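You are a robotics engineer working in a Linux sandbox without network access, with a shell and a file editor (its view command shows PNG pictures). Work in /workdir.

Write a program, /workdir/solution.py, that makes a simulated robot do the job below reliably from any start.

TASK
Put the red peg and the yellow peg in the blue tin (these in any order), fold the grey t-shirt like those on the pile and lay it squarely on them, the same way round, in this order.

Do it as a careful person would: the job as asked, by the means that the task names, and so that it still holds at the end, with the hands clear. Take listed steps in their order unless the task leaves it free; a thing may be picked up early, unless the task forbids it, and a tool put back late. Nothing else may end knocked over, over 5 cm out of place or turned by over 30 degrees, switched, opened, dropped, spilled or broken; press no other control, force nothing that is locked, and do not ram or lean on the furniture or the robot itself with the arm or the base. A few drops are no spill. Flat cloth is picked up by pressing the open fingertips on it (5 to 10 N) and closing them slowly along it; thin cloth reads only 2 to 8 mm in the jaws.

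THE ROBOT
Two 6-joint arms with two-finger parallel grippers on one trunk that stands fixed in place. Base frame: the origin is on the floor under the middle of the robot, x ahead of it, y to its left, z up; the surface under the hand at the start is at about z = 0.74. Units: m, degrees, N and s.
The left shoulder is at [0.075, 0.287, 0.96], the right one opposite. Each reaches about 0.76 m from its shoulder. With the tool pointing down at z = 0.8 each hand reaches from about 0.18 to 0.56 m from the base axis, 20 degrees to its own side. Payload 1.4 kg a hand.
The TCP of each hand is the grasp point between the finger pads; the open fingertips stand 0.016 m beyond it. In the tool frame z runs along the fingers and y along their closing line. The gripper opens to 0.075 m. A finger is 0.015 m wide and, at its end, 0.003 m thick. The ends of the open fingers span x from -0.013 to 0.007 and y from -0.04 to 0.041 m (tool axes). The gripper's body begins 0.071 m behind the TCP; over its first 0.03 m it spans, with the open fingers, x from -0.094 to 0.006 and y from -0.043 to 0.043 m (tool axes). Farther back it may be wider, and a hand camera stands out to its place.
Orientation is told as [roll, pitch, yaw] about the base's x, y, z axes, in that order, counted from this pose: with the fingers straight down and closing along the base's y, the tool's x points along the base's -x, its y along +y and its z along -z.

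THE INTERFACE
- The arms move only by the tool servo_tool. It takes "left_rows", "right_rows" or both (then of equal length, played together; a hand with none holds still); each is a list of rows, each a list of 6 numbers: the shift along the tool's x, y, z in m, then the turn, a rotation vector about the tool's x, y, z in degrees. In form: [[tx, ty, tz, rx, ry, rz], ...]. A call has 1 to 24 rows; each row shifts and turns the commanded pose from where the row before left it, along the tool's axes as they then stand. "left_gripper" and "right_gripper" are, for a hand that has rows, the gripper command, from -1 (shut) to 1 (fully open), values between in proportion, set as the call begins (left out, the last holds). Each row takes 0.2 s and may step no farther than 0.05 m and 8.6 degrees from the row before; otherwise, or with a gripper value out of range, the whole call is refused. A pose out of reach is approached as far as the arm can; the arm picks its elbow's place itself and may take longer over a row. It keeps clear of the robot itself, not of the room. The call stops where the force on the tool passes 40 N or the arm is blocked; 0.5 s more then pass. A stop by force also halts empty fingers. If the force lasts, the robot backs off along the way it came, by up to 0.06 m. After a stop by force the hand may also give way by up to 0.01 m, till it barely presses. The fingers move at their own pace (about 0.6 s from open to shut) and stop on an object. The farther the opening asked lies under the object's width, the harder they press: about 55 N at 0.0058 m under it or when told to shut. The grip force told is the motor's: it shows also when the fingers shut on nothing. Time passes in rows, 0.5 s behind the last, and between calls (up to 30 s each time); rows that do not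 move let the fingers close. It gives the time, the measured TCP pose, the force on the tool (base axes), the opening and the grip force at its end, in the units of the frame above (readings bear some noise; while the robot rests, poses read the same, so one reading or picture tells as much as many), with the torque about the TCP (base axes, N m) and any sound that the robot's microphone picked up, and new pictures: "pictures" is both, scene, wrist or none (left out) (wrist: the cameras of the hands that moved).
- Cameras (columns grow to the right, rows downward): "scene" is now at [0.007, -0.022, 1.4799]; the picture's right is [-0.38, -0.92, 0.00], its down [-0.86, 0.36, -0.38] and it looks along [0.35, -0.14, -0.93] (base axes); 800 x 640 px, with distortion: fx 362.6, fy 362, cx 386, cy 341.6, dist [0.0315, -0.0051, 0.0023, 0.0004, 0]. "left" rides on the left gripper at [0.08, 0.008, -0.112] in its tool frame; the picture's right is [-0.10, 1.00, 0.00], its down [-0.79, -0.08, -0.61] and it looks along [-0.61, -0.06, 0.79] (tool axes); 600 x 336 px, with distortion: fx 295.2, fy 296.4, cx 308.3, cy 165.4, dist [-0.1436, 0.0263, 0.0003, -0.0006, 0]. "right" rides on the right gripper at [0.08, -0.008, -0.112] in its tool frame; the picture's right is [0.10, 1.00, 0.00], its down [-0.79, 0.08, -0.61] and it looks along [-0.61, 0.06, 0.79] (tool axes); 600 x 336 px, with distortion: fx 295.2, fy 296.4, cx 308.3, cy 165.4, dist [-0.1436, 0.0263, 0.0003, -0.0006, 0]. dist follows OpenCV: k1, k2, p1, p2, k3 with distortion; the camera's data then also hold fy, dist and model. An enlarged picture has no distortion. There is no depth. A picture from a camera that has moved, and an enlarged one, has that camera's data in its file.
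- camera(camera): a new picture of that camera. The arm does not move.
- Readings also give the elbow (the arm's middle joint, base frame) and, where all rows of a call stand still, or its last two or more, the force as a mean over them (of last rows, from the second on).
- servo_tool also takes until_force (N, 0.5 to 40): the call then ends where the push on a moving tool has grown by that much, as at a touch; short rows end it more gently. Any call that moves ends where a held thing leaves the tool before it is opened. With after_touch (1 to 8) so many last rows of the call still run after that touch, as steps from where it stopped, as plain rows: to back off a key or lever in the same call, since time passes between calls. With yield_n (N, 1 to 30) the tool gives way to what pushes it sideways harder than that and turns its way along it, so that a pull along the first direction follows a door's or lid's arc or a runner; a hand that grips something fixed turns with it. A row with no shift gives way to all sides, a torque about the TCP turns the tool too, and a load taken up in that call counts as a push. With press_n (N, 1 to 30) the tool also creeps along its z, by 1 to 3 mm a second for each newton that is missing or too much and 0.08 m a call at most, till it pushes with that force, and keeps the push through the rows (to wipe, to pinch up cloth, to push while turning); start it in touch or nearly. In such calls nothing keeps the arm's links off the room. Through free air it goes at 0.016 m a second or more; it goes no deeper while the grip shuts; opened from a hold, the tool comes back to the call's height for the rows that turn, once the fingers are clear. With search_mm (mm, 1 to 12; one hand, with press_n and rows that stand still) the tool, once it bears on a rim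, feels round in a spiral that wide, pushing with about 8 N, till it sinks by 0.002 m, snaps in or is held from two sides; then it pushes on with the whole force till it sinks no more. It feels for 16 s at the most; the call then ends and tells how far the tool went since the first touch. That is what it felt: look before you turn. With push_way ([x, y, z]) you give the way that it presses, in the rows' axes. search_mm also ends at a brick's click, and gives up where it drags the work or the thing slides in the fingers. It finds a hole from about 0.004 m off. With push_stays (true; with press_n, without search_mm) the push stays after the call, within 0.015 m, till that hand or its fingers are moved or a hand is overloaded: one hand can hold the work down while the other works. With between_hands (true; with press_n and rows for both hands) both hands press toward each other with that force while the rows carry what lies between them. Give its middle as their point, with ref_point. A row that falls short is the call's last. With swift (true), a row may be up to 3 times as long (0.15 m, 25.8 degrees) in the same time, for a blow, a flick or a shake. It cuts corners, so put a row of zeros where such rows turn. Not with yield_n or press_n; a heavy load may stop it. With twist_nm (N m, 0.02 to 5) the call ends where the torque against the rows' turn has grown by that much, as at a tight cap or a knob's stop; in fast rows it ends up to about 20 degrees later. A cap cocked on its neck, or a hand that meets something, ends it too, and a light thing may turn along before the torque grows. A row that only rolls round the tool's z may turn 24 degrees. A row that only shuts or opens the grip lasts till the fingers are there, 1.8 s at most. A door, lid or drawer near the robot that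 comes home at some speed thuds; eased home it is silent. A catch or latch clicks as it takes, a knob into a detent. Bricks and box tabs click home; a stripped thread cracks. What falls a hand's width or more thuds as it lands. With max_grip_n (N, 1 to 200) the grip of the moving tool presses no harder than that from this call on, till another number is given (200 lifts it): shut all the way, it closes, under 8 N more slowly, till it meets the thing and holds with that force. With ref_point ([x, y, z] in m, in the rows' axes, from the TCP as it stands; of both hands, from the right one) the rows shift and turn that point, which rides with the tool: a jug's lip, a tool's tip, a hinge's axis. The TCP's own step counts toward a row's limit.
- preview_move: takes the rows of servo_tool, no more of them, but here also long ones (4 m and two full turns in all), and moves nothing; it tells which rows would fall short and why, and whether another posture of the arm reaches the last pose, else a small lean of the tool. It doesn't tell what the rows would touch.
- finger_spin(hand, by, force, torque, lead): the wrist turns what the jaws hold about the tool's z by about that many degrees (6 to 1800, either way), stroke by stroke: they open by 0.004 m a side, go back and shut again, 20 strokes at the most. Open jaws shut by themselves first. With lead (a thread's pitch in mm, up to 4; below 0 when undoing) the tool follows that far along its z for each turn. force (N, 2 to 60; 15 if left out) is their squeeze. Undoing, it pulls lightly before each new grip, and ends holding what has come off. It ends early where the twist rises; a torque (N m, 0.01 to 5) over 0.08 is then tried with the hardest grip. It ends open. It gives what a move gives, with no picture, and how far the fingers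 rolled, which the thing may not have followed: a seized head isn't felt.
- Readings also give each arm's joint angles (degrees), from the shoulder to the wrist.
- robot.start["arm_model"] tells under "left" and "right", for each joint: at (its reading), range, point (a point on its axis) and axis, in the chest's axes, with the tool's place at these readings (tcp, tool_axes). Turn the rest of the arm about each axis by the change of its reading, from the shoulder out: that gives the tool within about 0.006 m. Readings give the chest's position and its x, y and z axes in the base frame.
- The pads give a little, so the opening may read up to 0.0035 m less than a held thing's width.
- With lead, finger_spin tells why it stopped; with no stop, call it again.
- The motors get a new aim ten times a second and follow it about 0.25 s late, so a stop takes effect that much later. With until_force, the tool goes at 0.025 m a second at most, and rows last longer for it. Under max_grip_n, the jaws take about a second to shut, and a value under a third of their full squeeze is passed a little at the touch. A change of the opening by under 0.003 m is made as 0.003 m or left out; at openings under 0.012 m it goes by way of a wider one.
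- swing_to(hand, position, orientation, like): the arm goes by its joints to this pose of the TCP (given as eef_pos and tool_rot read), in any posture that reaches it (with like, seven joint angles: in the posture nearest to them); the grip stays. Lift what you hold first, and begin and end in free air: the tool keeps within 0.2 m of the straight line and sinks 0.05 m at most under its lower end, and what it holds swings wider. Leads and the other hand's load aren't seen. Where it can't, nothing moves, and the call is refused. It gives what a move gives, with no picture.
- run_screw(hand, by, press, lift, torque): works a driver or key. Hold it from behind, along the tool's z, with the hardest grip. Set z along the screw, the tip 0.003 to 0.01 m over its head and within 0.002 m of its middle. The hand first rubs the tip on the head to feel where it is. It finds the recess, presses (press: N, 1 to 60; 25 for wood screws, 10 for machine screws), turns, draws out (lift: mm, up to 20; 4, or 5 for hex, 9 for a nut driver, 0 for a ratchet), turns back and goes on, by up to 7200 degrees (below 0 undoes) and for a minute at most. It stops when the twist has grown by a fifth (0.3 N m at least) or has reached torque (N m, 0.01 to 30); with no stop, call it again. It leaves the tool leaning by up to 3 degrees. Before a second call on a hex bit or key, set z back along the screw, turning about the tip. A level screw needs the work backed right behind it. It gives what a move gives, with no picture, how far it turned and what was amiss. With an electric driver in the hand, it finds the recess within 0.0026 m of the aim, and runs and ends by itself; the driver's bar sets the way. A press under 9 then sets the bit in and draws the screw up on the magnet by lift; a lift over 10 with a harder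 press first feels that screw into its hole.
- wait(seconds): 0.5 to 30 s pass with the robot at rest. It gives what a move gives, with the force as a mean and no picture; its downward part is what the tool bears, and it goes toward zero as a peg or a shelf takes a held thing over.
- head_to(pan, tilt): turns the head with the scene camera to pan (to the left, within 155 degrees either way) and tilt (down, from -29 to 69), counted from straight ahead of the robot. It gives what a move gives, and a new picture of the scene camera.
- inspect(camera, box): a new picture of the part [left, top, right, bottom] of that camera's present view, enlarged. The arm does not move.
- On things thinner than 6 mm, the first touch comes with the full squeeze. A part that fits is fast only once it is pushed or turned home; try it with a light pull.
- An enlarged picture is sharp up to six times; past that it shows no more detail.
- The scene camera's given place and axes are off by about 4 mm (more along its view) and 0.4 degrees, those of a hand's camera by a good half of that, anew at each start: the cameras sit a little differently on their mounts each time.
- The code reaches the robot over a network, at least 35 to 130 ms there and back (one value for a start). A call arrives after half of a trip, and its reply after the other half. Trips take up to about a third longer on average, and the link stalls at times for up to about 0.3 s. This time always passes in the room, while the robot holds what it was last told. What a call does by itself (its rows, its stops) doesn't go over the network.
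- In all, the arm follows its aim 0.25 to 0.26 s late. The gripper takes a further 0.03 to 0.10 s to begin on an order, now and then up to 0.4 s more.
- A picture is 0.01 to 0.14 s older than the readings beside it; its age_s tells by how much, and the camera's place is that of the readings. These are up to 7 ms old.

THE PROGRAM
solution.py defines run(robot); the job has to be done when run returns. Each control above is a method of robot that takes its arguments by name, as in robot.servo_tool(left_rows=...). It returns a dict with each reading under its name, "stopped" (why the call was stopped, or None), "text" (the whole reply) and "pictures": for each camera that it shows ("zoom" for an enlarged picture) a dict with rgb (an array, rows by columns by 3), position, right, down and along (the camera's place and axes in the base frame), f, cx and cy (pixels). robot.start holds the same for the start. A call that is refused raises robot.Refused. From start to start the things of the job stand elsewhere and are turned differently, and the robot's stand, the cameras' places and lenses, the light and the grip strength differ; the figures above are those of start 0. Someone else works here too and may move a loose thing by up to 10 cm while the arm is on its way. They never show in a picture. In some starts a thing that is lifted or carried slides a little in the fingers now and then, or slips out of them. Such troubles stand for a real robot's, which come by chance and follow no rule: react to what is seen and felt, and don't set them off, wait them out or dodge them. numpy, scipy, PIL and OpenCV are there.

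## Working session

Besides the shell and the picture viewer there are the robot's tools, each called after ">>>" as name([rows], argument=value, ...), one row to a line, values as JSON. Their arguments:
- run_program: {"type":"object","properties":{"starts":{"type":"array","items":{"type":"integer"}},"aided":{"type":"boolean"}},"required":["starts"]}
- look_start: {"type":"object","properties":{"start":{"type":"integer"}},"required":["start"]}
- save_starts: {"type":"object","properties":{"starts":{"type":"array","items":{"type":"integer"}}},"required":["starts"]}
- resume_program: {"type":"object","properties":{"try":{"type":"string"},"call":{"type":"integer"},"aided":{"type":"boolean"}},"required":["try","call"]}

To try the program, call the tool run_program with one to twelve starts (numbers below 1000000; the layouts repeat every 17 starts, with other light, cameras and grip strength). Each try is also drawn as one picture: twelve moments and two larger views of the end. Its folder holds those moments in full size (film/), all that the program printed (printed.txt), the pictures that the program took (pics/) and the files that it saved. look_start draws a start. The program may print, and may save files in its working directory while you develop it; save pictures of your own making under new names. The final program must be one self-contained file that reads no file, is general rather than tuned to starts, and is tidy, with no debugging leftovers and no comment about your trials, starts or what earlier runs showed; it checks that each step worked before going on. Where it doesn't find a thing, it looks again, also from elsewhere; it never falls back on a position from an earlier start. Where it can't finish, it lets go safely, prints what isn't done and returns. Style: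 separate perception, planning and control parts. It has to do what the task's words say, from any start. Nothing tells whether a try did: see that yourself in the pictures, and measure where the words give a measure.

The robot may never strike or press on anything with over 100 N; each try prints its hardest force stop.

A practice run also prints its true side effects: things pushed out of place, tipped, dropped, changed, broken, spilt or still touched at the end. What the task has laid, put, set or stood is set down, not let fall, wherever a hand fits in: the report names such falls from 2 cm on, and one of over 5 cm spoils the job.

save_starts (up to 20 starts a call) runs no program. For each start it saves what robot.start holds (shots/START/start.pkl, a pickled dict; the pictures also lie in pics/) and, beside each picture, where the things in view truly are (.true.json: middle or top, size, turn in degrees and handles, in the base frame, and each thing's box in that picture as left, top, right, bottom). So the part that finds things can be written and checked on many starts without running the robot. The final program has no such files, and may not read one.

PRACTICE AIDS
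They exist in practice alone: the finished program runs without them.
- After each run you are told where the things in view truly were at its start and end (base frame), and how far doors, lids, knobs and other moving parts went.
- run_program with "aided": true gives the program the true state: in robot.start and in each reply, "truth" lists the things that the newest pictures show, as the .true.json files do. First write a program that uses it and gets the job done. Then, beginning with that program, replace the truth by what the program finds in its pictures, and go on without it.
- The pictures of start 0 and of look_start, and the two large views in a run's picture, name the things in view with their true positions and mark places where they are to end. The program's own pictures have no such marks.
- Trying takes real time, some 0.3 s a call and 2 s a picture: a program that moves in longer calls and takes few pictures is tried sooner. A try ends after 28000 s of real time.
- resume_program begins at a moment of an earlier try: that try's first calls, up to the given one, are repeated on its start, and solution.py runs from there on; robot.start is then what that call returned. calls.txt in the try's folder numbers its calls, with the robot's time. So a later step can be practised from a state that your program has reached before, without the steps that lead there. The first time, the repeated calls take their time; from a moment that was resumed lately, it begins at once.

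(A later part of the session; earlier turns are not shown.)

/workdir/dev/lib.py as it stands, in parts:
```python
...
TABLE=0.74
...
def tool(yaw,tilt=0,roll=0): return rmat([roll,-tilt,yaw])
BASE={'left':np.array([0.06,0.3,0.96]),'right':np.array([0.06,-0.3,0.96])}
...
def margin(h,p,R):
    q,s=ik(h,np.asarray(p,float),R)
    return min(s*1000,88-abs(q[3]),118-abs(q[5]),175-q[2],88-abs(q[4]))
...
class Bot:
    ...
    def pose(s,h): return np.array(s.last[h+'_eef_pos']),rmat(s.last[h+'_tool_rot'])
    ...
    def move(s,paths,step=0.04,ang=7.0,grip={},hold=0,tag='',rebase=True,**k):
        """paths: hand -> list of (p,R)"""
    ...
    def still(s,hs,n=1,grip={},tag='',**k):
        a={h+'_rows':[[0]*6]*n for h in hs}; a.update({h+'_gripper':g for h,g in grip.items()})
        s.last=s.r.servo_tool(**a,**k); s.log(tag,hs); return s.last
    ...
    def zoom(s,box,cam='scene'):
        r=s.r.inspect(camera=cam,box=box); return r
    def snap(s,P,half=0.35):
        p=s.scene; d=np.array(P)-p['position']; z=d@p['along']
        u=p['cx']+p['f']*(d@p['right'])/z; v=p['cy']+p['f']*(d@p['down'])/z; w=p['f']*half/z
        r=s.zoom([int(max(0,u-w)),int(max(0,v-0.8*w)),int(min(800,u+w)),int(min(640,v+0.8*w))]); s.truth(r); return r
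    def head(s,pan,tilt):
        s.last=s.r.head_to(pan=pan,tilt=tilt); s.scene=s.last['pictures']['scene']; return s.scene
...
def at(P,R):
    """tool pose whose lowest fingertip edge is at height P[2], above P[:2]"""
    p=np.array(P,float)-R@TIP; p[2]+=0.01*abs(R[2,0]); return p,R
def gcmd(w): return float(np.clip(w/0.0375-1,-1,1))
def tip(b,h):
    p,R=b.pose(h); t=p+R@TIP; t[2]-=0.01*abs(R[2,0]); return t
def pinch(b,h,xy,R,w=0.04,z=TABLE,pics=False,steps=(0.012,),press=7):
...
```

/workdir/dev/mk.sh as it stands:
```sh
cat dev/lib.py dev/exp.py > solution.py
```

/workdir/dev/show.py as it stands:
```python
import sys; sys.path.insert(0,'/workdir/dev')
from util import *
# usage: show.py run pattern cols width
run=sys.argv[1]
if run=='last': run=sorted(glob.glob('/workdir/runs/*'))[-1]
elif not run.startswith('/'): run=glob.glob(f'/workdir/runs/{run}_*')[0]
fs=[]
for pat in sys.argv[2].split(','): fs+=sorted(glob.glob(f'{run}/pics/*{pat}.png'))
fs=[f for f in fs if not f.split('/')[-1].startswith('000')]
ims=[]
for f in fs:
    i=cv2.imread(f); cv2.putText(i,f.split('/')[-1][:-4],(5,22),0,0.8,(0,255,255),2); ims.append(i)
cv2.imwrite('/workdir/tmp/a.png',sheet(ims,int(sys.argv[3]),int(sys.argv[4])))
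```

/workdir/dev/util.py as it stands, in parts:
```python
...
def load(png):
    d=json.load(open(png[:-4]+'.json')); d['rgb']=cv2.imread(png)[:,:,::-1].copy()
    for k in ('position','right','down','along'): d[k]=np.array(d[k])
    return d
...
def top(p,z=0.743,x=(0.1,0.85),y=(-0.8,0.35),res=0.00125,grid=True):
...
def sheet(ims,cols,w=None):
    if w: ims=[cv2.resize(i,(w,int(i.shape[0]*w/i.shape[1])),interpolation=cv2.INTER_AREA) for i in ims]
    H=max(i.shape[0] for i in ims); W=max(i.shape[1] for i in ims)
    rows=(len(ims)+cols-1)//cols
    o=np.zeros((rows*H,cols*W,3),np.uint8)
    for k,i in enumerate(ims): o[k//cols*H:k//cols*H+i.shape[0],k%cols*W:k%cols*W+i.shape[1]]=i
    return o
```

>>> resume_program(try="runs/010_start0", call=48, aided=true)

```text
start 0: the program ran to its end; ended at 106 s after 6 calls; force stops 0; side effects: none; picture: runs/015_start0/film.png
truly, at the start (base frame, m): red peg middle [0.343, 0.074, 0.748], turned -112.0 degrees; peg tin top [0.628, 0.171, 0.744], turned -102.0 degrees; yellow peg middle [0.43, 0.079, 0.748], turned -90.0 degrees; grey t-shirt middle [0.444, -0.18, 0.742], its own corners (two of the hem, then the upper outer ends) [[0.184, -0.362, 0.742], [0.184, 0.002, 0.743], [0.571, 0.095, 0.743], [0.571, -0.455, 0.743]], the middle of its top edge [0.668, -0.18, 0.742], 100% lying open; hessian middle [0.332, 0.334, 0.759], its own corners [[0.314, 0.443, 0.743], [0.346, 0.346, 0.743], [0.417, 0.236, 0.743], [0.229, 0.319, 0.743]], 35% lying open; folded grey t-shirt middle [0.317, -0.538, 0.771], turned -91.0 degrees
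truly, at the end (base frame, m): red peg middle [0.347, 0.113, 0.748], turned -111.0 degrees; peg tin top [0.628, 0.171, 0.744], turned -102.0 degrees; yellow peg middle [0.432, 0.102, 0.748], turned -84.0 degrees; grey t-shirt middle [0.49, -0.14, 0.754], its own corners (two of the hem, then the upper outer ends) [[0.609, -0.213, 0.744], [0.561, -0.067, 0.757], [0.517, -0.157, 0.751], [0.519, -0.075, 0.755]], the middle of its top edge [0.615, -0.14, 0.742], 28% lying open; hessian middle [0.332, 0.334, 0.759], its own corners [[0.314, 0.443, 0.743], [0.346, 0.346, 0.743], [0.417, 0.236, 0.743], [0.229, 0.319, 0.743]], 35% lying open; folded grey t-shirt middle [0.317, -0.538, 0.771], turned -91.0 degrees; folded grey t-shirt middle [0.326, -0.547, 0.75], turned -93.0 degrees; short fence middle [0.53, 0.37, 0.758], turned -90.0 degrees; short fence middle [0.58, 0.37, 0.758], turned -90.0 degrees; blue tin middle [0.628, 0.171, 0.757], turned -102.0 degrees; long fence middle [0.495, 0.635, 0.759], turned -90.0 degrees; long fence middle [0.545, 0.635, 0.758], turned -90.0 degrees
99.7 press r p=[0.4536, -0.0716, 0.7726] rot=[0.4, -11.3, 19.8] F=[-0.9, 0.1, 1.9] w=0.075 gf=0.1 cmd=[ 0.4541 -0.0721  0.7821] 
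102.8 slide r p=[0.4831, -0.187, 0.7645] rot=[1.0, -12.2, 18.5] F=[1.5, 3.0, 5.5] w=0.0749 gf=0.1 cmd=[ 0.4836 -0.1916  0.7726] 
   TRUTH {'top_z': 0.79, 'own_corners': [[0.609, -0.213, 0.744], [0.561, -0.067, 0.757], [0.517, -0.157, 0.751], [0.519, -0.075, 0.755]], 'lies_open': 0.28, 'neck': [0.615, -0.14, 0.742]}
```

```bash
cd /workdir; python3 dev/show.py last zoom,right 2 700; tail -8 runs/015_start0/calls.txt
```

```text
47 91.1 s servo_tool
48 94.0 s servo_tool
49 95.2 s head_to
50 97.8 s servo_tool
51 99.7 s servo_tool
52 102.8 s servo_tool
53 105.6 s servo_tool
54 105.7 s inspect
```

View /workdir/tmp/a.png

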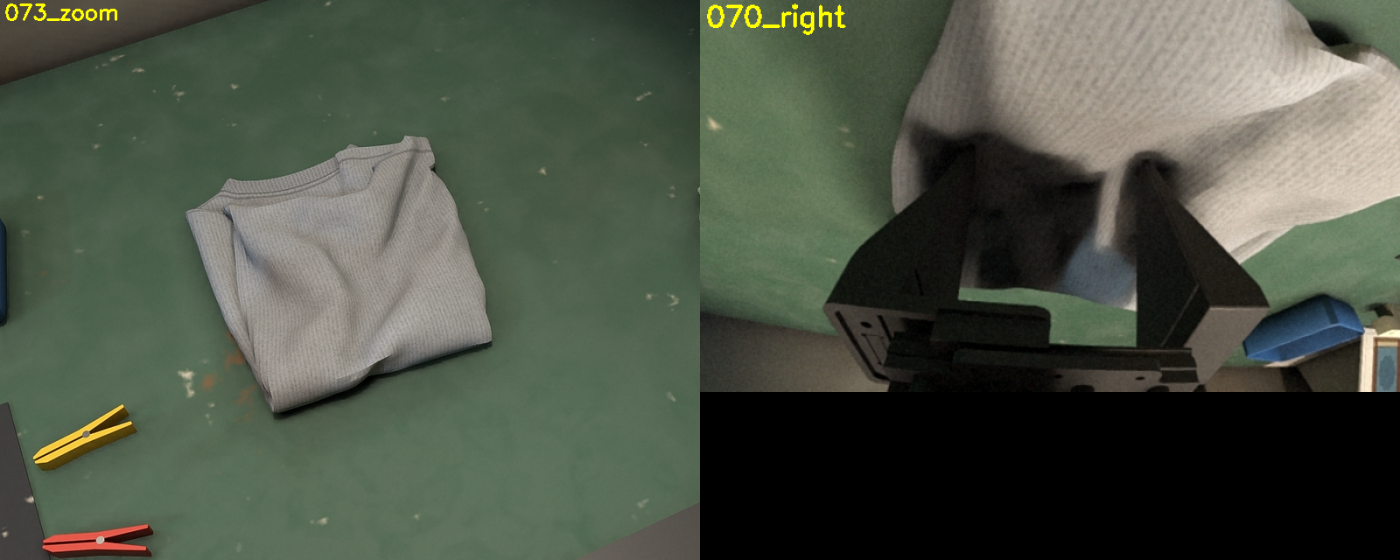

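```bash
cd /workdir; cat >> dev/lib.py <<'E'
def slide(b,h,xy,R,path,press=5,z=0.765,step=0.015,ang=5.0):
    b.move({h:[at([*xy,z+0.05],R),at([*xy,z-0.01],R)]},grip={h:1},hold=1,tag='above')
    way=[float(v) for v in R.T@[0,0,-1]]
    b.still([h],6,press_n=press,push_way=way,tag='press')
    p,_=b.pose(h); t=tip(b,h)
    b.move({h:[at([*q,t[2]],Rq) for q,Rq in path]},step=step,ang=ang,press_n=press,push_way=way,tag='slide',pictures='wrist')
    p,R=b.pose(h)
    b.move({h:[(p+[0,0,0.08],R)]},tag='up')
E
cat > dev/exp.py <<'E'
def run(robot):
    b=Bot(robot)
    b.head(-30,60)
    h='right'
    slide(b,h,[0.49,-0.14],tool(0,15),[([0.53,-0.22],tool(-40,22))])
    b.move({h:[([0.25,-0.55,0.95],tool(-40,10))]},tag='up')
    b.snap([0.5,-0.25,0.74],0.3)
    slide(b,h,[0.53,-0.22],tool(-40,22),[([0.57,-0.32],tool(0,25))])
    b.move({h:[([0.25,-0.55,0.95],tool(-40,10))]},tag='up')
    b.snap([0.5,-0.35,0.74],0.3)
E
sh dev/mk.sh
```

```text
(no output)
```

>>> resume_program(try="runs/015_start0", call=54, aided=true)

```text
start 0: the program ran to its end; ended at 130 s after 13 calls; force stops 0; side effects: none; picture: runs/016_start0/film.png
truly, at the start (base frame, m): red peg middle [0.343, 0.074, 0.748], turned -112.0 degrees; peg tin top [0.628, 0.171, 0.744], turned -102.0 degrees; yellow peg middle [0.43, 0.079, 0.748], turned -90.0 degrees; grey t-shirt middle [0.444, -0.18, 0.742], its own corners (two of the hem, then the upper outer ends) [[0.184, -0.362, 0.742], [0.184, 0.002, 0.743], [0.571, 0.095, 0.743], [0.571, -0.455, 0.743]], the middle of its top edge [0.668, -0.18, 0.742], 100% lying open; hessian middle [0.332, 0.334, 0.759], its own corners [[0.314, 0.443, 0.743], [0.346, 0.346, 0.743], [0.417, 0.236, 0.743], [0.229, 0.319,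 0.743]], 35% lying open; folded grey t-shirt middle [0.317, -0.538, 0.771], turned -91.0 degrees
truly, at the end (base frame, m): red peg middle [0.347, 0.113, 0.748], turned -111.0 degrees; peg tin top [0.628, 0.171, 0.744], turned -102.0 degrees; yellow peg middle [0.432, 0.102, 0.748], turned -84.0 degrees; grey t-shirt middle [0.588, -0.317, 0.753], its own corners (two of the hem, then the upper outer ends) [[0.712, -0.38, 0.744], [0.653, -0.24, 0.756], [0.614, -0.331, 0.75], [0.612, -0.251, 0.756]], the middle of its top edge [0.712, -0.307, 0.742], 28% lying open; hessian middle [0.332, 0.334, 0.759], its own corners [[0.314, 0.443, 0.743], [0.346, 0.346, 0.743], [0.417, 0.236, 0.743], [0.229, 0.319, 0.743]], 35% lying open; folded grey t-shirt middle [0.317, -0.538, 0.771], turned -91.0 degrees; folded grey t-shirt middle [0.326, -0.547, 0.75], turned -93.0 degrees; short fence middle [0.53, 0.37, 0.758], turned -90.0 degrees; short fence middle [0.58, 0.37, 0.758], turned -90.0 degrees; blue tin middle [0.628, 0.171, 0.757], turned -102.0 degrees; long fence middle [0.495, 0.635, 0.759], turned -90.0 degrees
111.8 press r p=[0.4845, -0.1357, 0.7688] rot=[0.5, -14.6, 1.0] F=[-0.9, 0.6, 2.6] w=0.075 gf=0.0 cmd=[ 0.483  -0.14    0.7723] 
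114.2 slide r p=[0.5245, -0.21, 0.7685] rot=[1.5, -21.8, -39.6] F=[-2.6, 1.1, 3.1] w=0.0749 gf=0.1 cmd=[ 0.5233 -0.2144  0.769 ] 
   TRUTH {'top_z': 0.79, 'own_corners': [[0.594, -0.335, 0.744], [0.626, -0.188, 0.756], [0.542, -0.239, 0.75], [0.587, -0.173, 0.756]], 'lies_open': 0.29, 'neck': [0.636, -0.276, 0.742]}
123.9 press r p=[0.5065, -0.1946, 0.7689] rot=[0.6, -20.5, -38.1] F=[-2.4, -0.4, 4.5] w=0.075 gf=0.1 cmd=[ 0.5233 -0.2144  0.7725] 
126.5 slide r p=[0.5608, -0.3197, 0.7692] rot=[0.5, -25.8, -2.2] F=[-2.6, 0.7, 4.6] w=0.075 gf=0.0 cmd=[ 0.5605 -0.32    0.7689] 
   TRUTH {'top_z': 0.79, 'own_corners': [[0.712, -0.38, 0.744], [0.653, -0.24, 0.756], [0.614, -0.331, 0.75], [0.612, -0.251, 0.756]], 'lies_open': 0.28, 'neck': [0.712, -0.307, 0.742]}
```

```bash
cd /workdir; python3 dev/show.py last zoom,right 2 700; tail -3 $(ls -d runs/* | tail -1)/calls.txt
```

```text
65 127.5 s servo_tool
66 130.3 s servo_tool
67 130.4 s inspect
```

View /workdir/tmp/a.png

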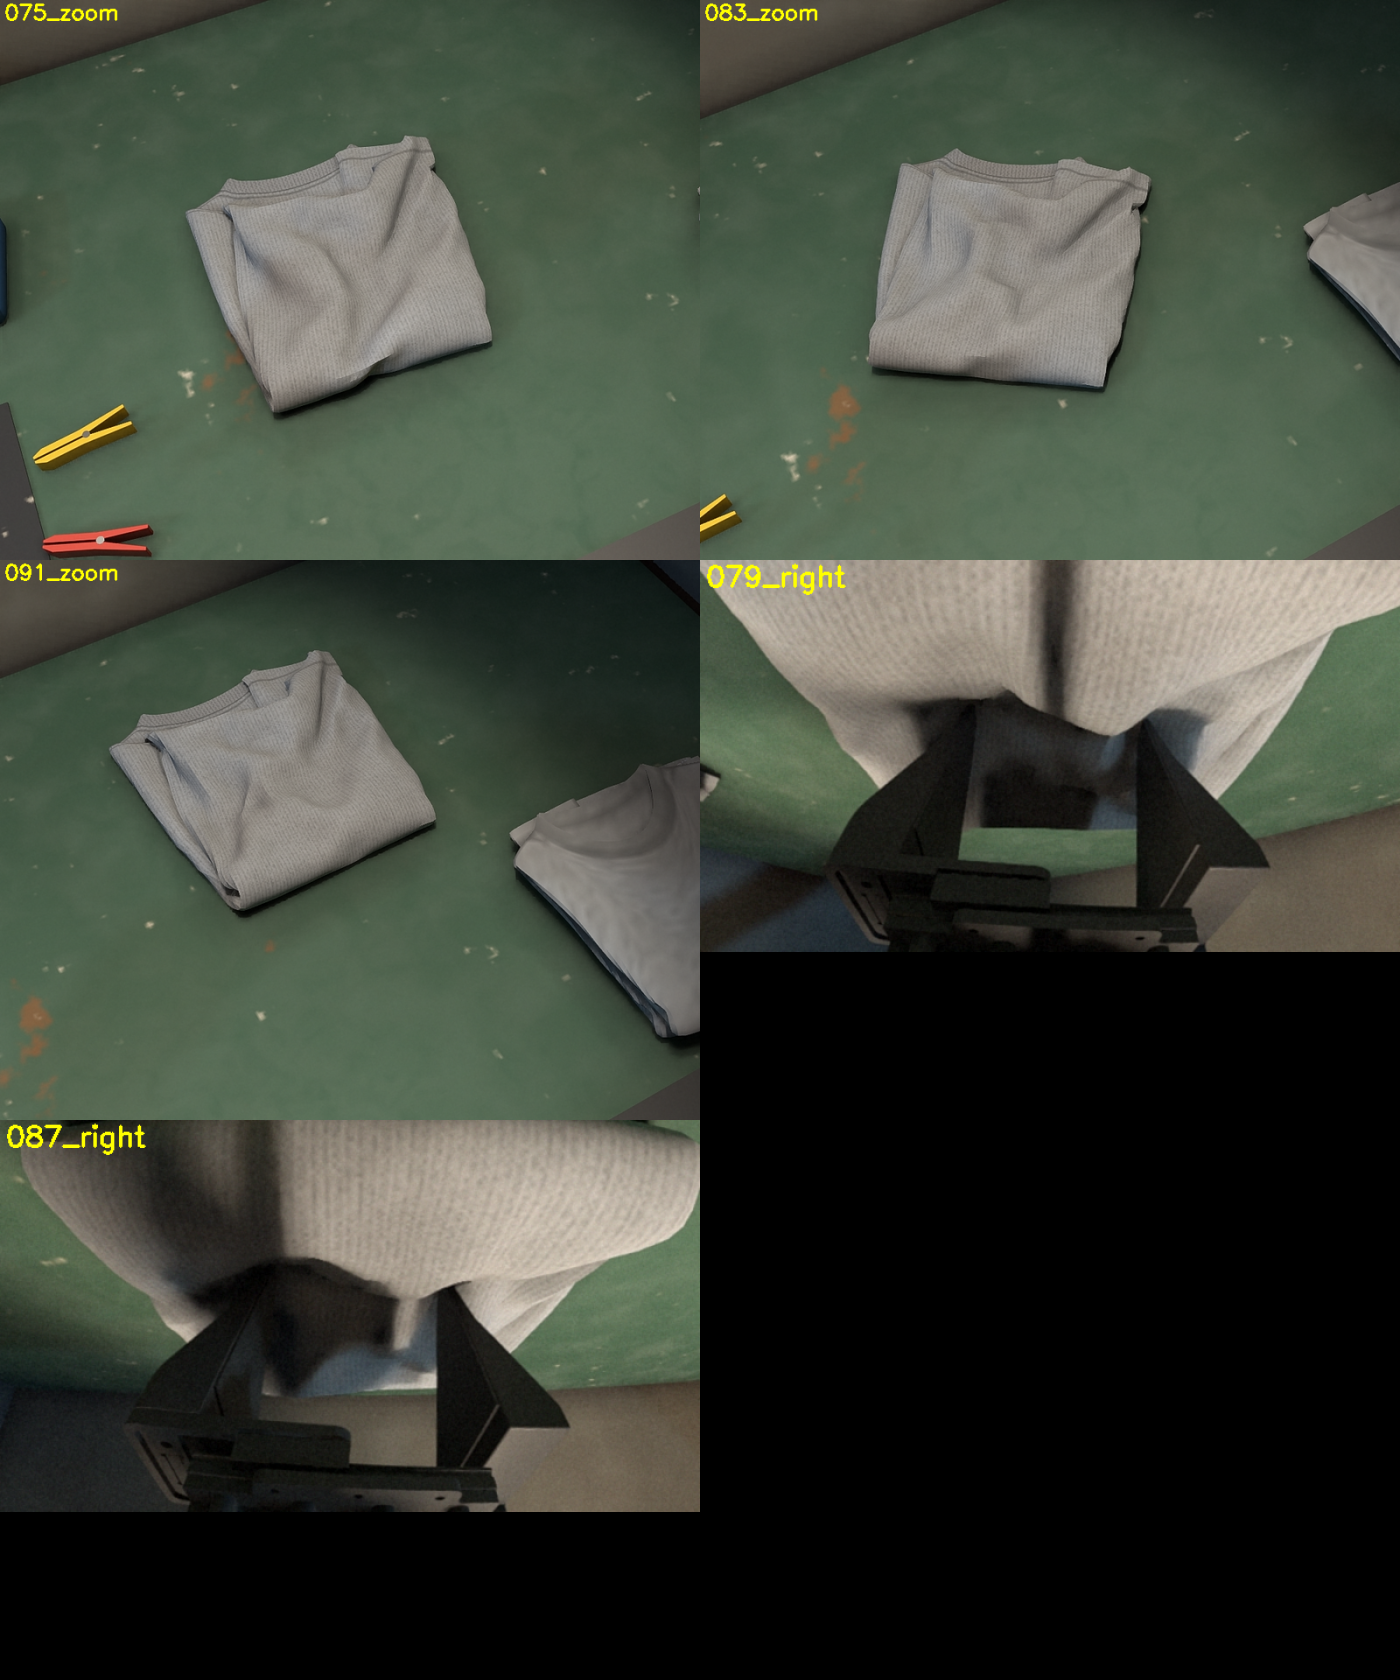

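```bash
cd /workdir; cat > dev/topv.py <<'E'
import sys; sys.path.insert(0,'/workdir/dev')
from util import *
# usage: topv.py run z x0 x1 y0 y1 [n last zooms] [cols]
run=sys.argv[1]
run=sorted(glob.glob('/workdir/runs/*'))[-1] if run=='last' else glob.glob(f'/workdir/runs/{run}_*')[0]
z,x0,x1,y0,y1=map(float,sys.argv[2:7]); n=int(sys.argv[7]) if len(sys.argv)>7 else 1
ims=[]
for f in sorted(glob.glob(run+'/pics/*zoom.png'))[-n:]:
    i=top(load(f),z,(x0,x1),(y0,y1),res=0.001); cv2.putText(i,f.split('/')[-1][:-4],(5,32),0,0.6,(0,255,255),1); ims.append(i)
cv2.imwrite('/workdir/tmp/a.png',sheet(ims,int(sys.argv[8]) if len(sys.argv)>8 else min(n,2)))
E
python3 dev/topv.py last 0.75 0.15 0.8 -0.75 -0.1
```

```text
(no output)
```

View /workdir/tmp/a.png

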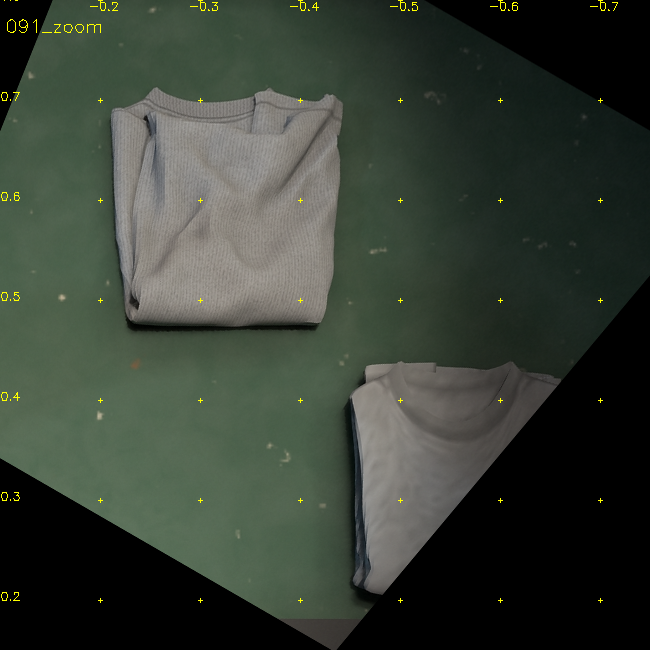

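```bash
cd /workdir; cat > dev/exp.py <<'E'
def run(robot):
    b=Bot(robot)
    b.head(-45,62)
    h='right'; R=tool(-49,10,8)
    c=np.array([0.477,-0.422]); d=np.array([0.755,0.656])
    b.move({h:[at([*(c+0.012*d),0.82],R)]},grip={h:gcmd(0.055)},tag='above')
    t=pinch(b,h,c+0.012*d,R,w=0.055,z=TABLE+0.008,pics=True,steps=(0.03,0.012))
    R2=tool(-49,10,25)
    e=np.array([0.205,-0.638])
    b.move({h:[at([*(c-0.02*d),0.80],R2),at([*(0.5*(c+e)),0.805],R2)]},step=0.015,tag='drag',pictures='wrist')
    b.snap([0.38,-0.48,0.76],0.3)
    b.move({h:[at([*e,0.80],R2)]},step=0.015,tag='drag',pictures='wrist')
    b.still([h],1,{h:gcmd(0.035)},tag='open')
    p,R=b.pose(h)
    b.move({h:[(p+[-0.012,-0.012,0.005],R),(p+[-0.012,-0.012,0.1],R),([0.4,-0.2,0.98],tool(20,10))]},step=0.03,tag='up')
    b.snap([0.32,-0.54,0.78],0.22)
E
sh dev/mk.sh
```

```text
(no output)
```

>>> resume_program(try="runs/016_start0", call=67, aided=true)

```text
start 0: the program ran to its end; ended at 155 s after 15 calls; force stops 0; side effects: none; picture: runs/017_start0/film.png
truly, at the start (base frame, m): red peg middle [0.343, 0.074, 0.748], turned -112.0 degrees; peg tin top [0.628, 0.171, 0.744], turned -102.0 degrees; yellow peg middle [0.43, 0.079, 0.748], turned -90.0 degrees; grey t-shirt middle [0.444, -0.18, 0.742], its own corners (two of the hem, then the upper outer ends) [[0.184, -0.362, 0.742], [0.184, 0.002, 0.743], [0.571, 0.095, 0.743], [0.571, -0.455, 0.743]], the middle of its top edge [0.668, -0.18, 0.742], 100% lying open; hessian middle [0.332, 0.334, 0.759], its own corners [[0.314, 0.443, 0.743], [0.346, 0.346, 0.743], [0.417, 0.236, 0.743], [0.229, 0.319, 0.743]], 35% lying open; folded grey t-shirt middle [0.317, -0.538, 0.771], turned -91.0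 degrees
truly, at the end (base frame, m): red peg middle [0.347, 0.113, 0.748], turned -111.0 degrees; peg tin top [0.628, 0.171, 0.744], turned -102.0 degrees; yellow peg middle [0.432, 0.102, 0.748], turned -84.0 degrees; grey t-shirt middle [0.307, -0.547, 0.794], its own corners (two of the hem, then the upper outer ends) [[0.43, -0.615, 0.788], [0.368, -0.471, 0.795], [0.336, -0.56, 0.792], [0.332, -0.478, 0.798]], the middle of its top edge [0.437, -0.531, 0.783], 29% lying open; folded grey t-shirt middle [0.317, -0.538, 0.771], turned -91.0 degrees; hessian middle [0.332, 0.334, 0.759], its own corners [[0.314, 0.443, 0.743], [0.346, 0.346, 0.743], [0.417, 0.236, 0.743], [0.229, 0.319, 0.743]], 35% lying open; folded grey t-shirt middle [0.326, -0.547, 0.75], turned -93.0 degrees; short fence middle [0.53, 0.37, 0.758], turned -90.0 degrees; short fence middle [0.58, 0.37, 0.758], turned -90.0 degrees; blue tin middle [0.628, 0.171, 0.757], turned -102.0 degrees; long fence middle [0.545, 0.635, 0.758], turned -90.0 degrees
136.6 press r p=[0.4819, -0.4099, 0.7604] rot=[8.3, -10.0, -49.7] F=[-1.4, 0.0, 6.7] w=0.055 gf=0.1 cmd=[ 0.4806 -0.4112  0.7698] 
138.0 press r p=[0.4819, -0.4097, 0.7601] rot=[8.3, -10.0, -49.7] F=[-1.0, 0.3, 10.3] w=0.055 gf=0.0 cmd=[ 0.4806 -0.4112  0.7698] 
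145.7 shut r p=[0.4862, -0.4077, 0.7585] rot=[10.0, -10.2, -49.7] F=[0.7, -0.7, 7.2] w=0.0034 gf=15.9 cmd=[ 0.4806 -0.4112  0.7698] 
149.7 drag r p=[0.3302, -0.5305, 0.8192] rot=[23.6, -9.2, -49.7] F=[0.9, -1.1, -1.4] w=0.0032 gf=15.0 cmd=[ 0.3323 -0.5303  0.8205] 
   TRUTH {'top_z': 0.818, 'own_corners': [[0.549, -0.517, 0.744], [0.502, -0.37, 0.755], [0.461, -0.458, 0.765], [0.462, -0.379, 0.756]], 'lies_open': 0.27, 'neck': [0.557, -0.44, 0.742]}
153.0 drag r p=[0.1971, -0.6413, 0.8172] rot=[24.8, -10.1, -49.1] F=[-0.7, 3.6, 0.3] w=0.0031 gf=14.7 cmd=[ 0.1963 -0.6383  0.8155] 
     ! the right forearm leant on something, up to 13 N
   TRUTH {'top_z': 0.826, 'own_corners': [[0.43, -0.615, 0.788], [0.368, -0.471, 0.795], [0.336, -0.56, 0.792], [0.332, -0.478, 0.798]], 'lies_open': 0.29, 'neck': [0.437, -0.531, 0.783]}
```

```bash
cd /workdir; python3 dev/show.py last zoom,right 3 600; tail -3 $(ls -d runs/* | tail -1)/calls.txt
```

```text
80 154.0 s servo_tool
81 155.1 s servo_tool
82 155.2 s inspect
```

View /workdir/tmp/a.png

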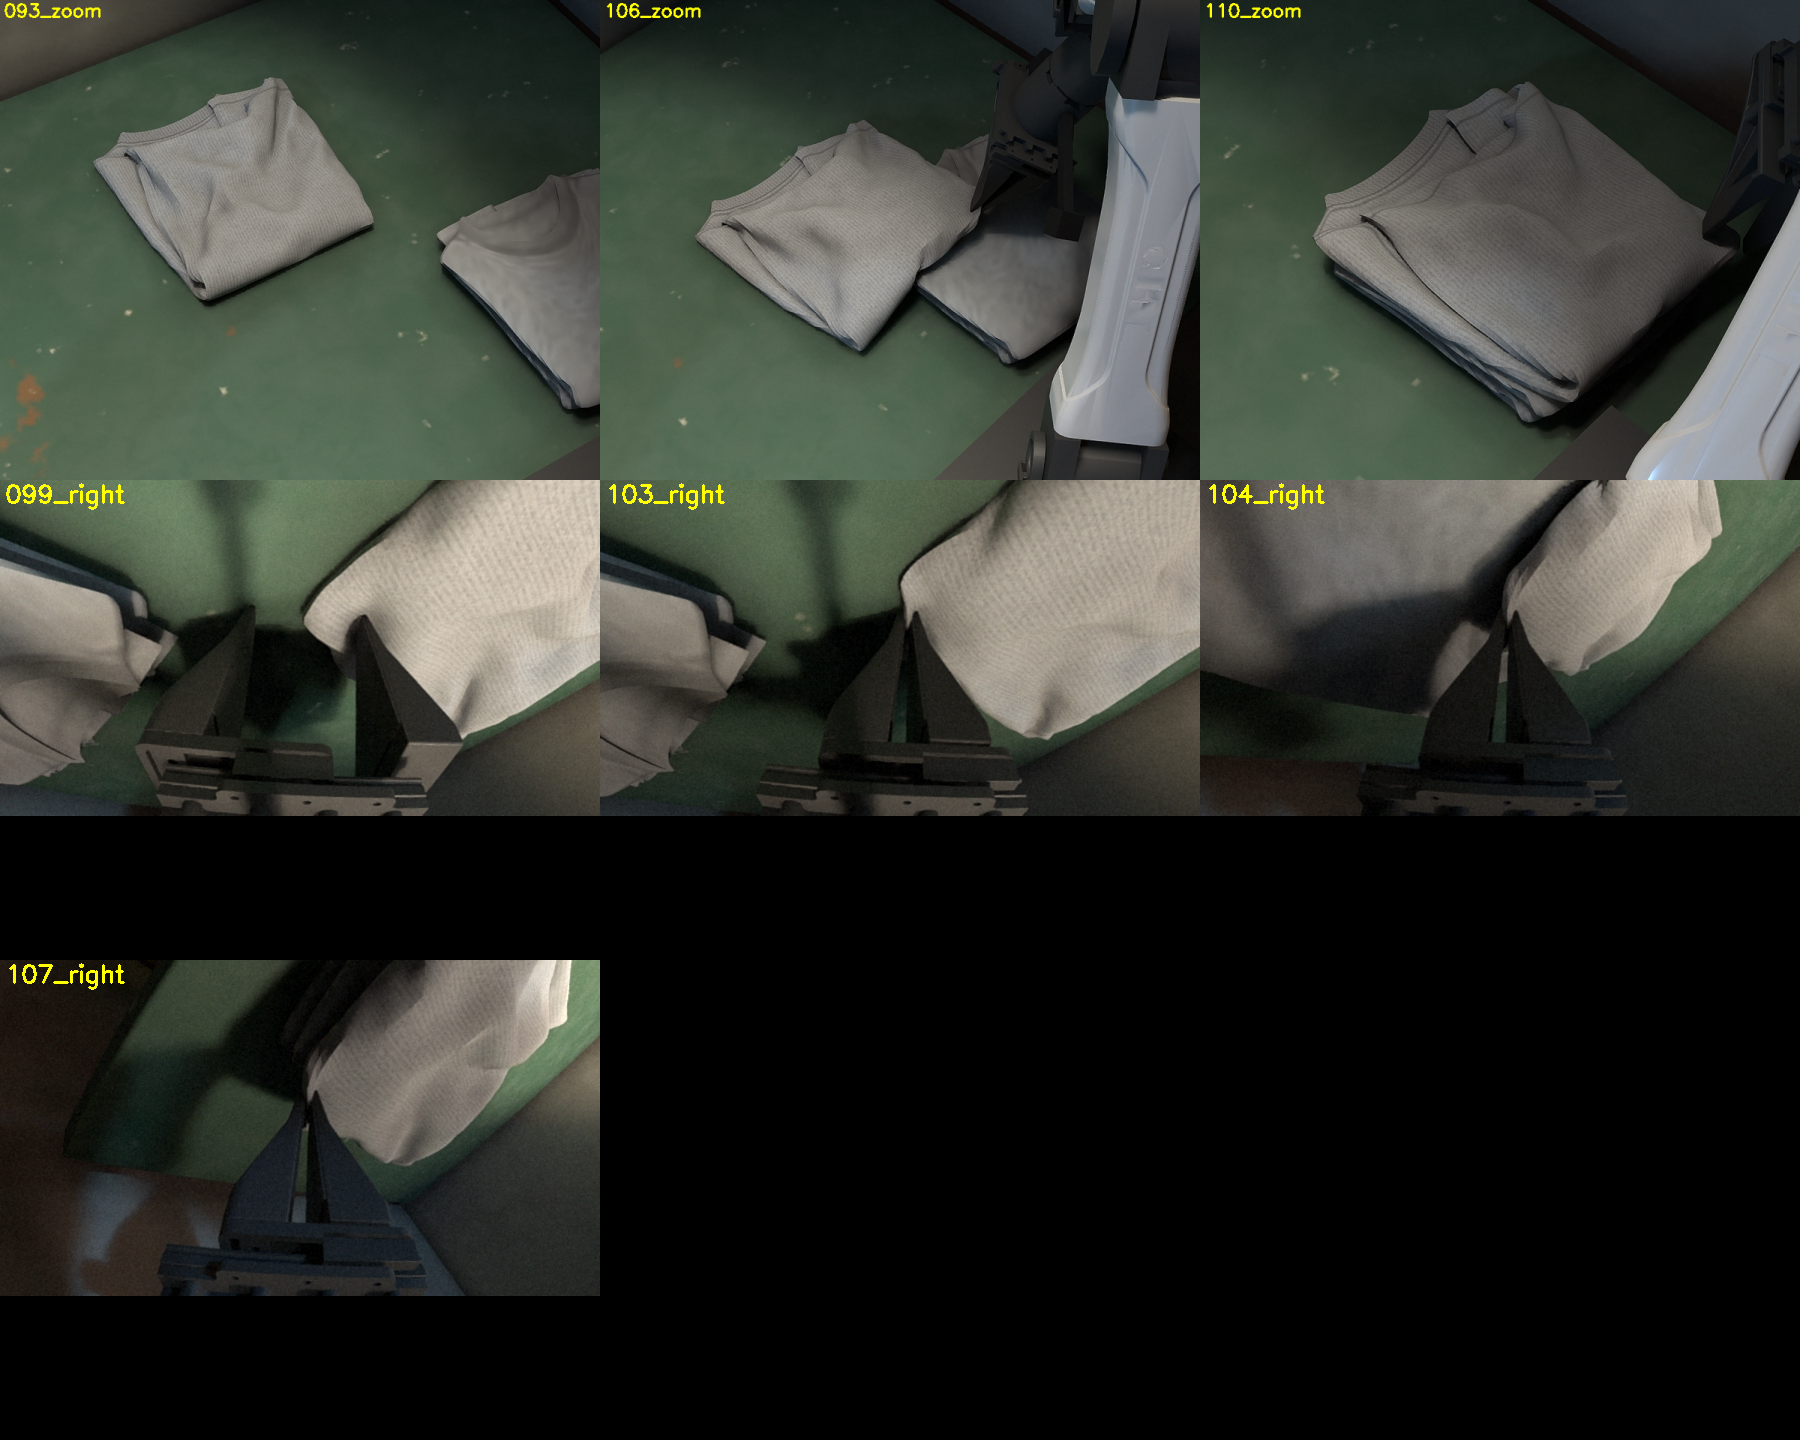

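```bash
cd /workdir; ls runs/017_start0/film; cat runs/017_start0/printed.txt | tail -5; python3 - <<'E'
import cv2,glob,sys
sys.path.insert(0,'dev')
from util import *
fs=sorted(glob.glob('runs/017_start0/film/*'))
print([cv2.imread(f).shape for f in fs[-3:]])
cv2.imwrite('tmp/a.png',sheet([cv2.imread(f) for f in fs[-4:]],2,800))
E
```

```text
00_106s.png
01_112s.png
02_112s.png
03_118s.png
04_126s.png
05_126s.png
06_132s.png
07_132s.png
08_139s.png
09_150s.png
10_150s.png
11_155s.png
149.7 drag r p=[0.3302, -0.5305, 0.8192] rot=[23.6, -9.2, -49.7] F=[0.9, -1.1, -1.4] w=0.0032 gf=15.0 cmd=[ 0.3323 -0.5303  0.8205] 
   TRUTH {'top_z': 0.818, 'own_corners': [[0.549, -0.517, 0.744], [0.502, -0.37, 0.755], [0.461, -0.458, 0.765], [0.462, -0.379, 0.756]], 'lies_open': 0.27, 'neck': [0.557, -0.44, 0.742]}
153.0 drag r p=[0.1971, -0.6413, 0.8172] rot=[24.8, -10.1, -49.1] F=[-0.7, 3.6, 0.3] w=0.0031 gf=14.7 cmd=[ 0.1963 -0.6383  0.8155] 
     ! the right forearm leant on something, up to 13 N
   TRUTH {'top_z': 0.826, 'own_corners': [[0.43, -0.615, 0.788], [0.368, -0.471, 0.795], [0.336, -0.56, 0.792], [0.332, -0.478, 0.798]], 'lies_open': 0.29, 'neck': [0.437, -0.531, 0.783]}
[(400, 640, 3), (400, 640, 3), (400, 640, 3)]
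```

View /workdir/runs/017_start0/film.png

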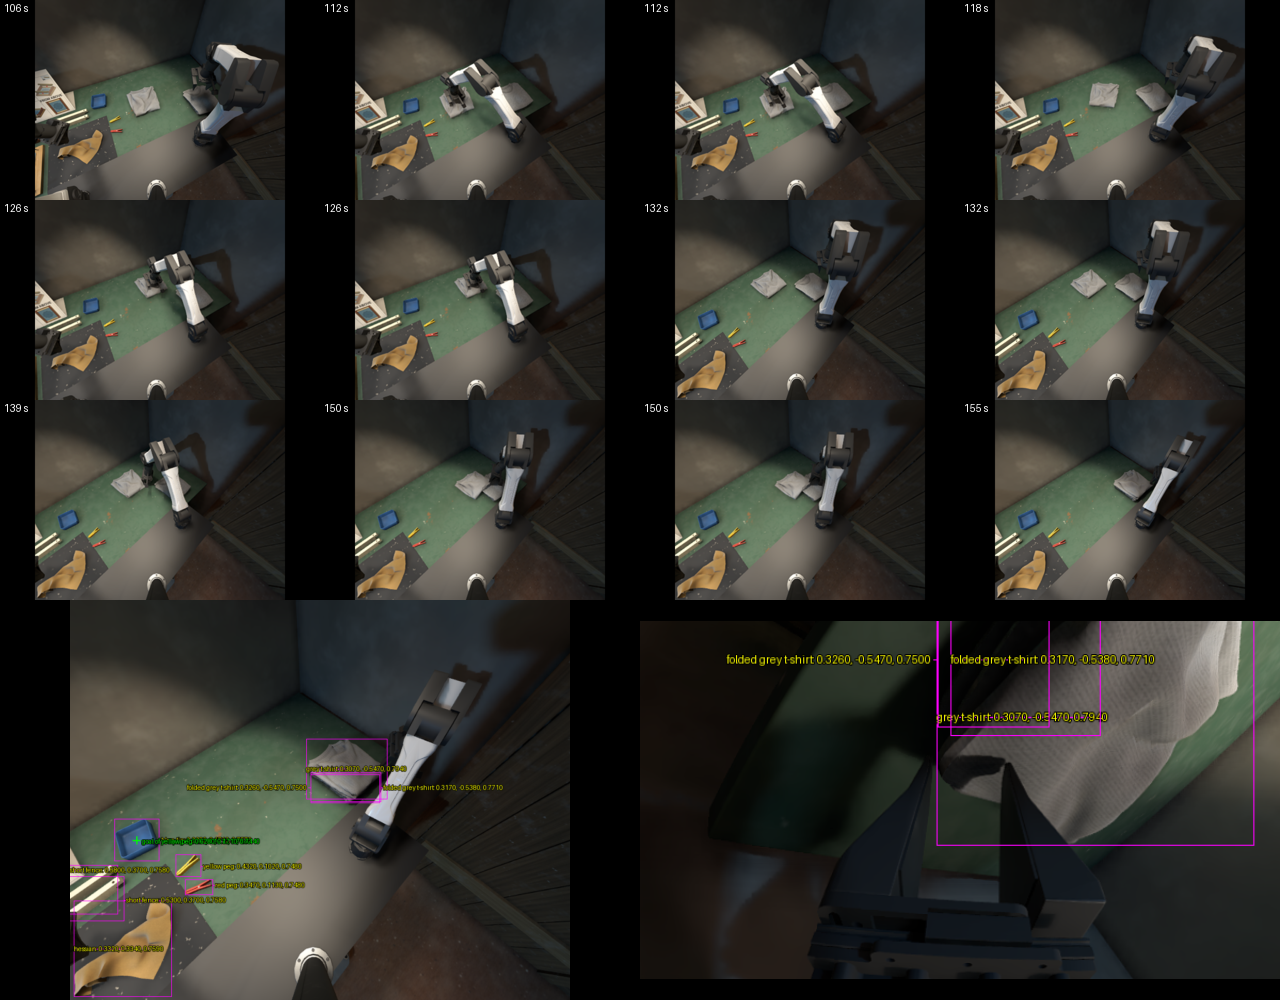

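```bash
cd /workdir; cat > dev/exp.py <<'E'
def run(robot):
    b=Bot(robot)
    b.head(-15,62)
    h='right'
    b.move({h:[([0.42,-0.15,0.88],tool(-30,0))]},tag='above')
    slide(b,h,[0.465,-0.04],tool(-62,0),[([0.445,-0.07],tool(-17,0)),([0.42,-0.1],tool(30,0)),([0.42,-0.1],tool(80,0)),([0.42,-0.1],tool(128,0))],press=6,ang=6)
    b.move({h:[([0.38,-0.25,0.9],tool(60,0)),([0.3,-0.45,0.95],tool(-10,10))]},tag='up')
    b.snap([0.42,-0.1,0.74],0.28)
E
sh dev/mk.sh
```

```text
(no output)
```

>>> resume_program(try="runs/010_start0", call=48, aided=true)

```text
start 0: the program ran to its end; ended at 116 s after 9 calls; force stops 0; side effects: none; picture: runs/018_start0/film.png
truly, at the start (base frame, m): red peg middle [0.343, 0.074, 0.748], turned -112.0 degrees; peg tin top [0.628, 0.171, 0.744], turned -102.0 degrees; yellow peg middle [0.43, 0.079, 0.748], turned -90.0 degrees; grey t-shirt middle [0.444, -0.18, 0.742], its own corners (two of the hem, then the upper outer ends) [[0.184, -0.362, 0.742], [0.184, 0.002, 0.743], [0.571, 0.095, 0.743], [0.571, -0.455, 0.743]], the middle of its top edge [0.668, -0.18, 0.742], 100% lying open; hessian middle [0.332, 0.334, 0.759], its own corners [[0.314, 0.443, 0.743], [0.346, 0.346, 0.743], [0.417, 0.236, 0.743], [0.229, 0.319, 0.743]], 35% lying open; folded grey t-shirt middle [0.317, -0.538, 0.771], turned -91.0 degrees
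truly, at the end (base frame, m): red peg middle [0.347, 0.113, 0.748], turned -111.0 degrees; peg tin top [0.628, 0.171, 0.744], turned -102.0 degrees; yellow peg middle [0.407, 0.11, 0.748], turned -125.0 degrees; grey t-shirt middle [0.418, -0.12, 0.753], its own corners (two of the hem, then the upper outer ends) [[0.31, -0.031, 0.744], [0.338, -0.181, 0.757], [0.398, -0.098, 0.751], [0.379, -0.183, 0.756]], the middle of its top edge [0.294, -0.097, 0.742], 28% lying open; hessian middle [0.332, 0.334, 0.759], its own corners [[0.314, 0.443, 0.743], [0.346, 0.346, 0.743], [0.417, 0.236, 0.743], [0.229, 0.319, 0.743]], 35% lying open; folded grey t-shirt middle [0.317, -0.538, 0.771], turned -91.0 degrees; folded grey t-shirt middle [0.326, -0.547, 0.75], turned -93.0 degrees; short fence middle [0.53, 0.37, 0.758], turned -90.0 degrees; short fence middle [0.58, 0.37, 0.758], turned -90.0 degrees; blue tin middle [0.628, 0.171, 0.757], turned -102.0 degrees; long fence middle [0.495, 0.635, 0.759], turned -90.0 degrees; long fence middle [0.545, 0.635, 0.758], turned -90.0 degrees
102.0 press r p=[0.4604, -0.0397, 0.7646] rot=[-1.3, 0.3, -63.4] F=[-1.6, -0.8, 6.5] w=0.0749 gf=0.1 cmd=[ 0.4636 -0.0374  0.771 ] 
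109.9 slide r p=[0.4234, -0.1096, 0.7659] rot=[0.5, 2.3, 124.6] F=[0.2, -0.4, 8.0] w=0.0748 gf=0.0 cmd=[ 0.4218 -0.1024  0.7645] 
   TRUTH {'top_z': 0.786, 'own_corners': [[0.31, -0.031, 0.744], [0.338, -0.181, 0.757], [0.398, -0.098, 0.751], [0.379, -0.183, 0.756]], 'lies_open': 0.28, 'neck': [0.294, -0.097, 0.742]}
```

```bash
cd /workdir; python3 dev/topv.py last 0.75 0.15 0.7 -0.4 0.2; tail -3 $(ls -d runs/* | tail -1)/calls.txt
```

```text
55 110.9 s servo_tool
56 115.7 s servo_tool
57 115.8 s inspect
```

View /workdir/tmp/a.png

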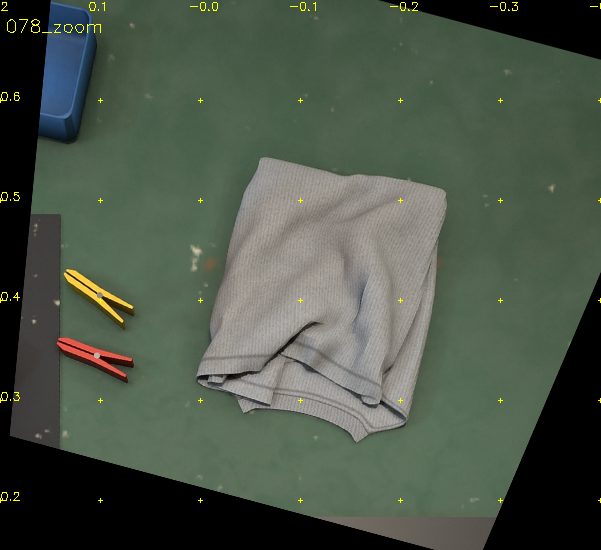

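```bash
cd /workdir; cat > dev/exp.py <<'E'
def run(robot):
    b=Bot(robot)
    b.head(-15,62)
    C={'left':np.array([0.541,-0.062]),'right':np.array([0.508,-0.243])}
    D={'left':np.array([-0.82,-0.57]),'right':np.array([-0.57,0.82])}
    R={'left':tool(-50,30,-8),'right':tool(35,10,8)}
    b.move({h:[at([*(C[h]+0.012*D[h]),0.82],R[h])] for h in C},tag='above')
    g={h:pinch(b,h,C[h]+0.012*D[h],R[h],w=0.055,z=TABLE+0.008,pics=True,steps=(0.03,0.012)) for h in C}
    half=0.5*np.linalg.norm((g['left']-g['right'])[:2]); Y=-0.18
    S={'left':1,'right':-1}
    W=[(0.52,0.80,-0.155,30,10),(0.52,0.9,-0.165,33,15),(0.52,1.02,Y,38,25),(0.47,1.0,Y,35,20),(0.40,0.955,Y,30,15)]
    W2=[(0.32,0.87,Y,25,10),(0.27,0.80,Y,22,5),(0.265,0.765,Y,22,5)]
    def pose(h,w): return at([w[0],w[2]+S[h]*half,w[1]],tool(-50,w[3]) if h=='left' else tool(35,w[4]))
    print([[round(margin(h,*pose(h,w))) for w in W+W2] for h in C])
    b.move({h:[pose(h,w) for w in W[:3]] for h in C},grip={h:-1 for h in C},step=0.025,tag='lift',pictures='both')
    b.move({h:[pose(h,w) for w in W[3:]+W2] for h in C},step=0.025,tag='lay',pictures='wrist')
    b.still(['left','right'],1,{h:gcmd(0.03) for h in C},tag='open')
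    b.move({h:[(b.pose(h)[0]+[-0.012,0.012*S[h],0.005],b.pose(h)[1]),(b.pose(h)[0]+[-0.012,0.012*S[h],0.09],b.pose(h)[1])] for h in BASE},step=0.03,tag='up')
    b.move({'left':[([0.33,0.33,0.92],tool(-20,15))],'right':[([0.27,-0.5,0.95],tool(-20,10))]},tag='aside')
    b.snap([0.40,-0.18,0.74],0.25)
E
sh dev/mk.sh
```

```text
(no output)
```

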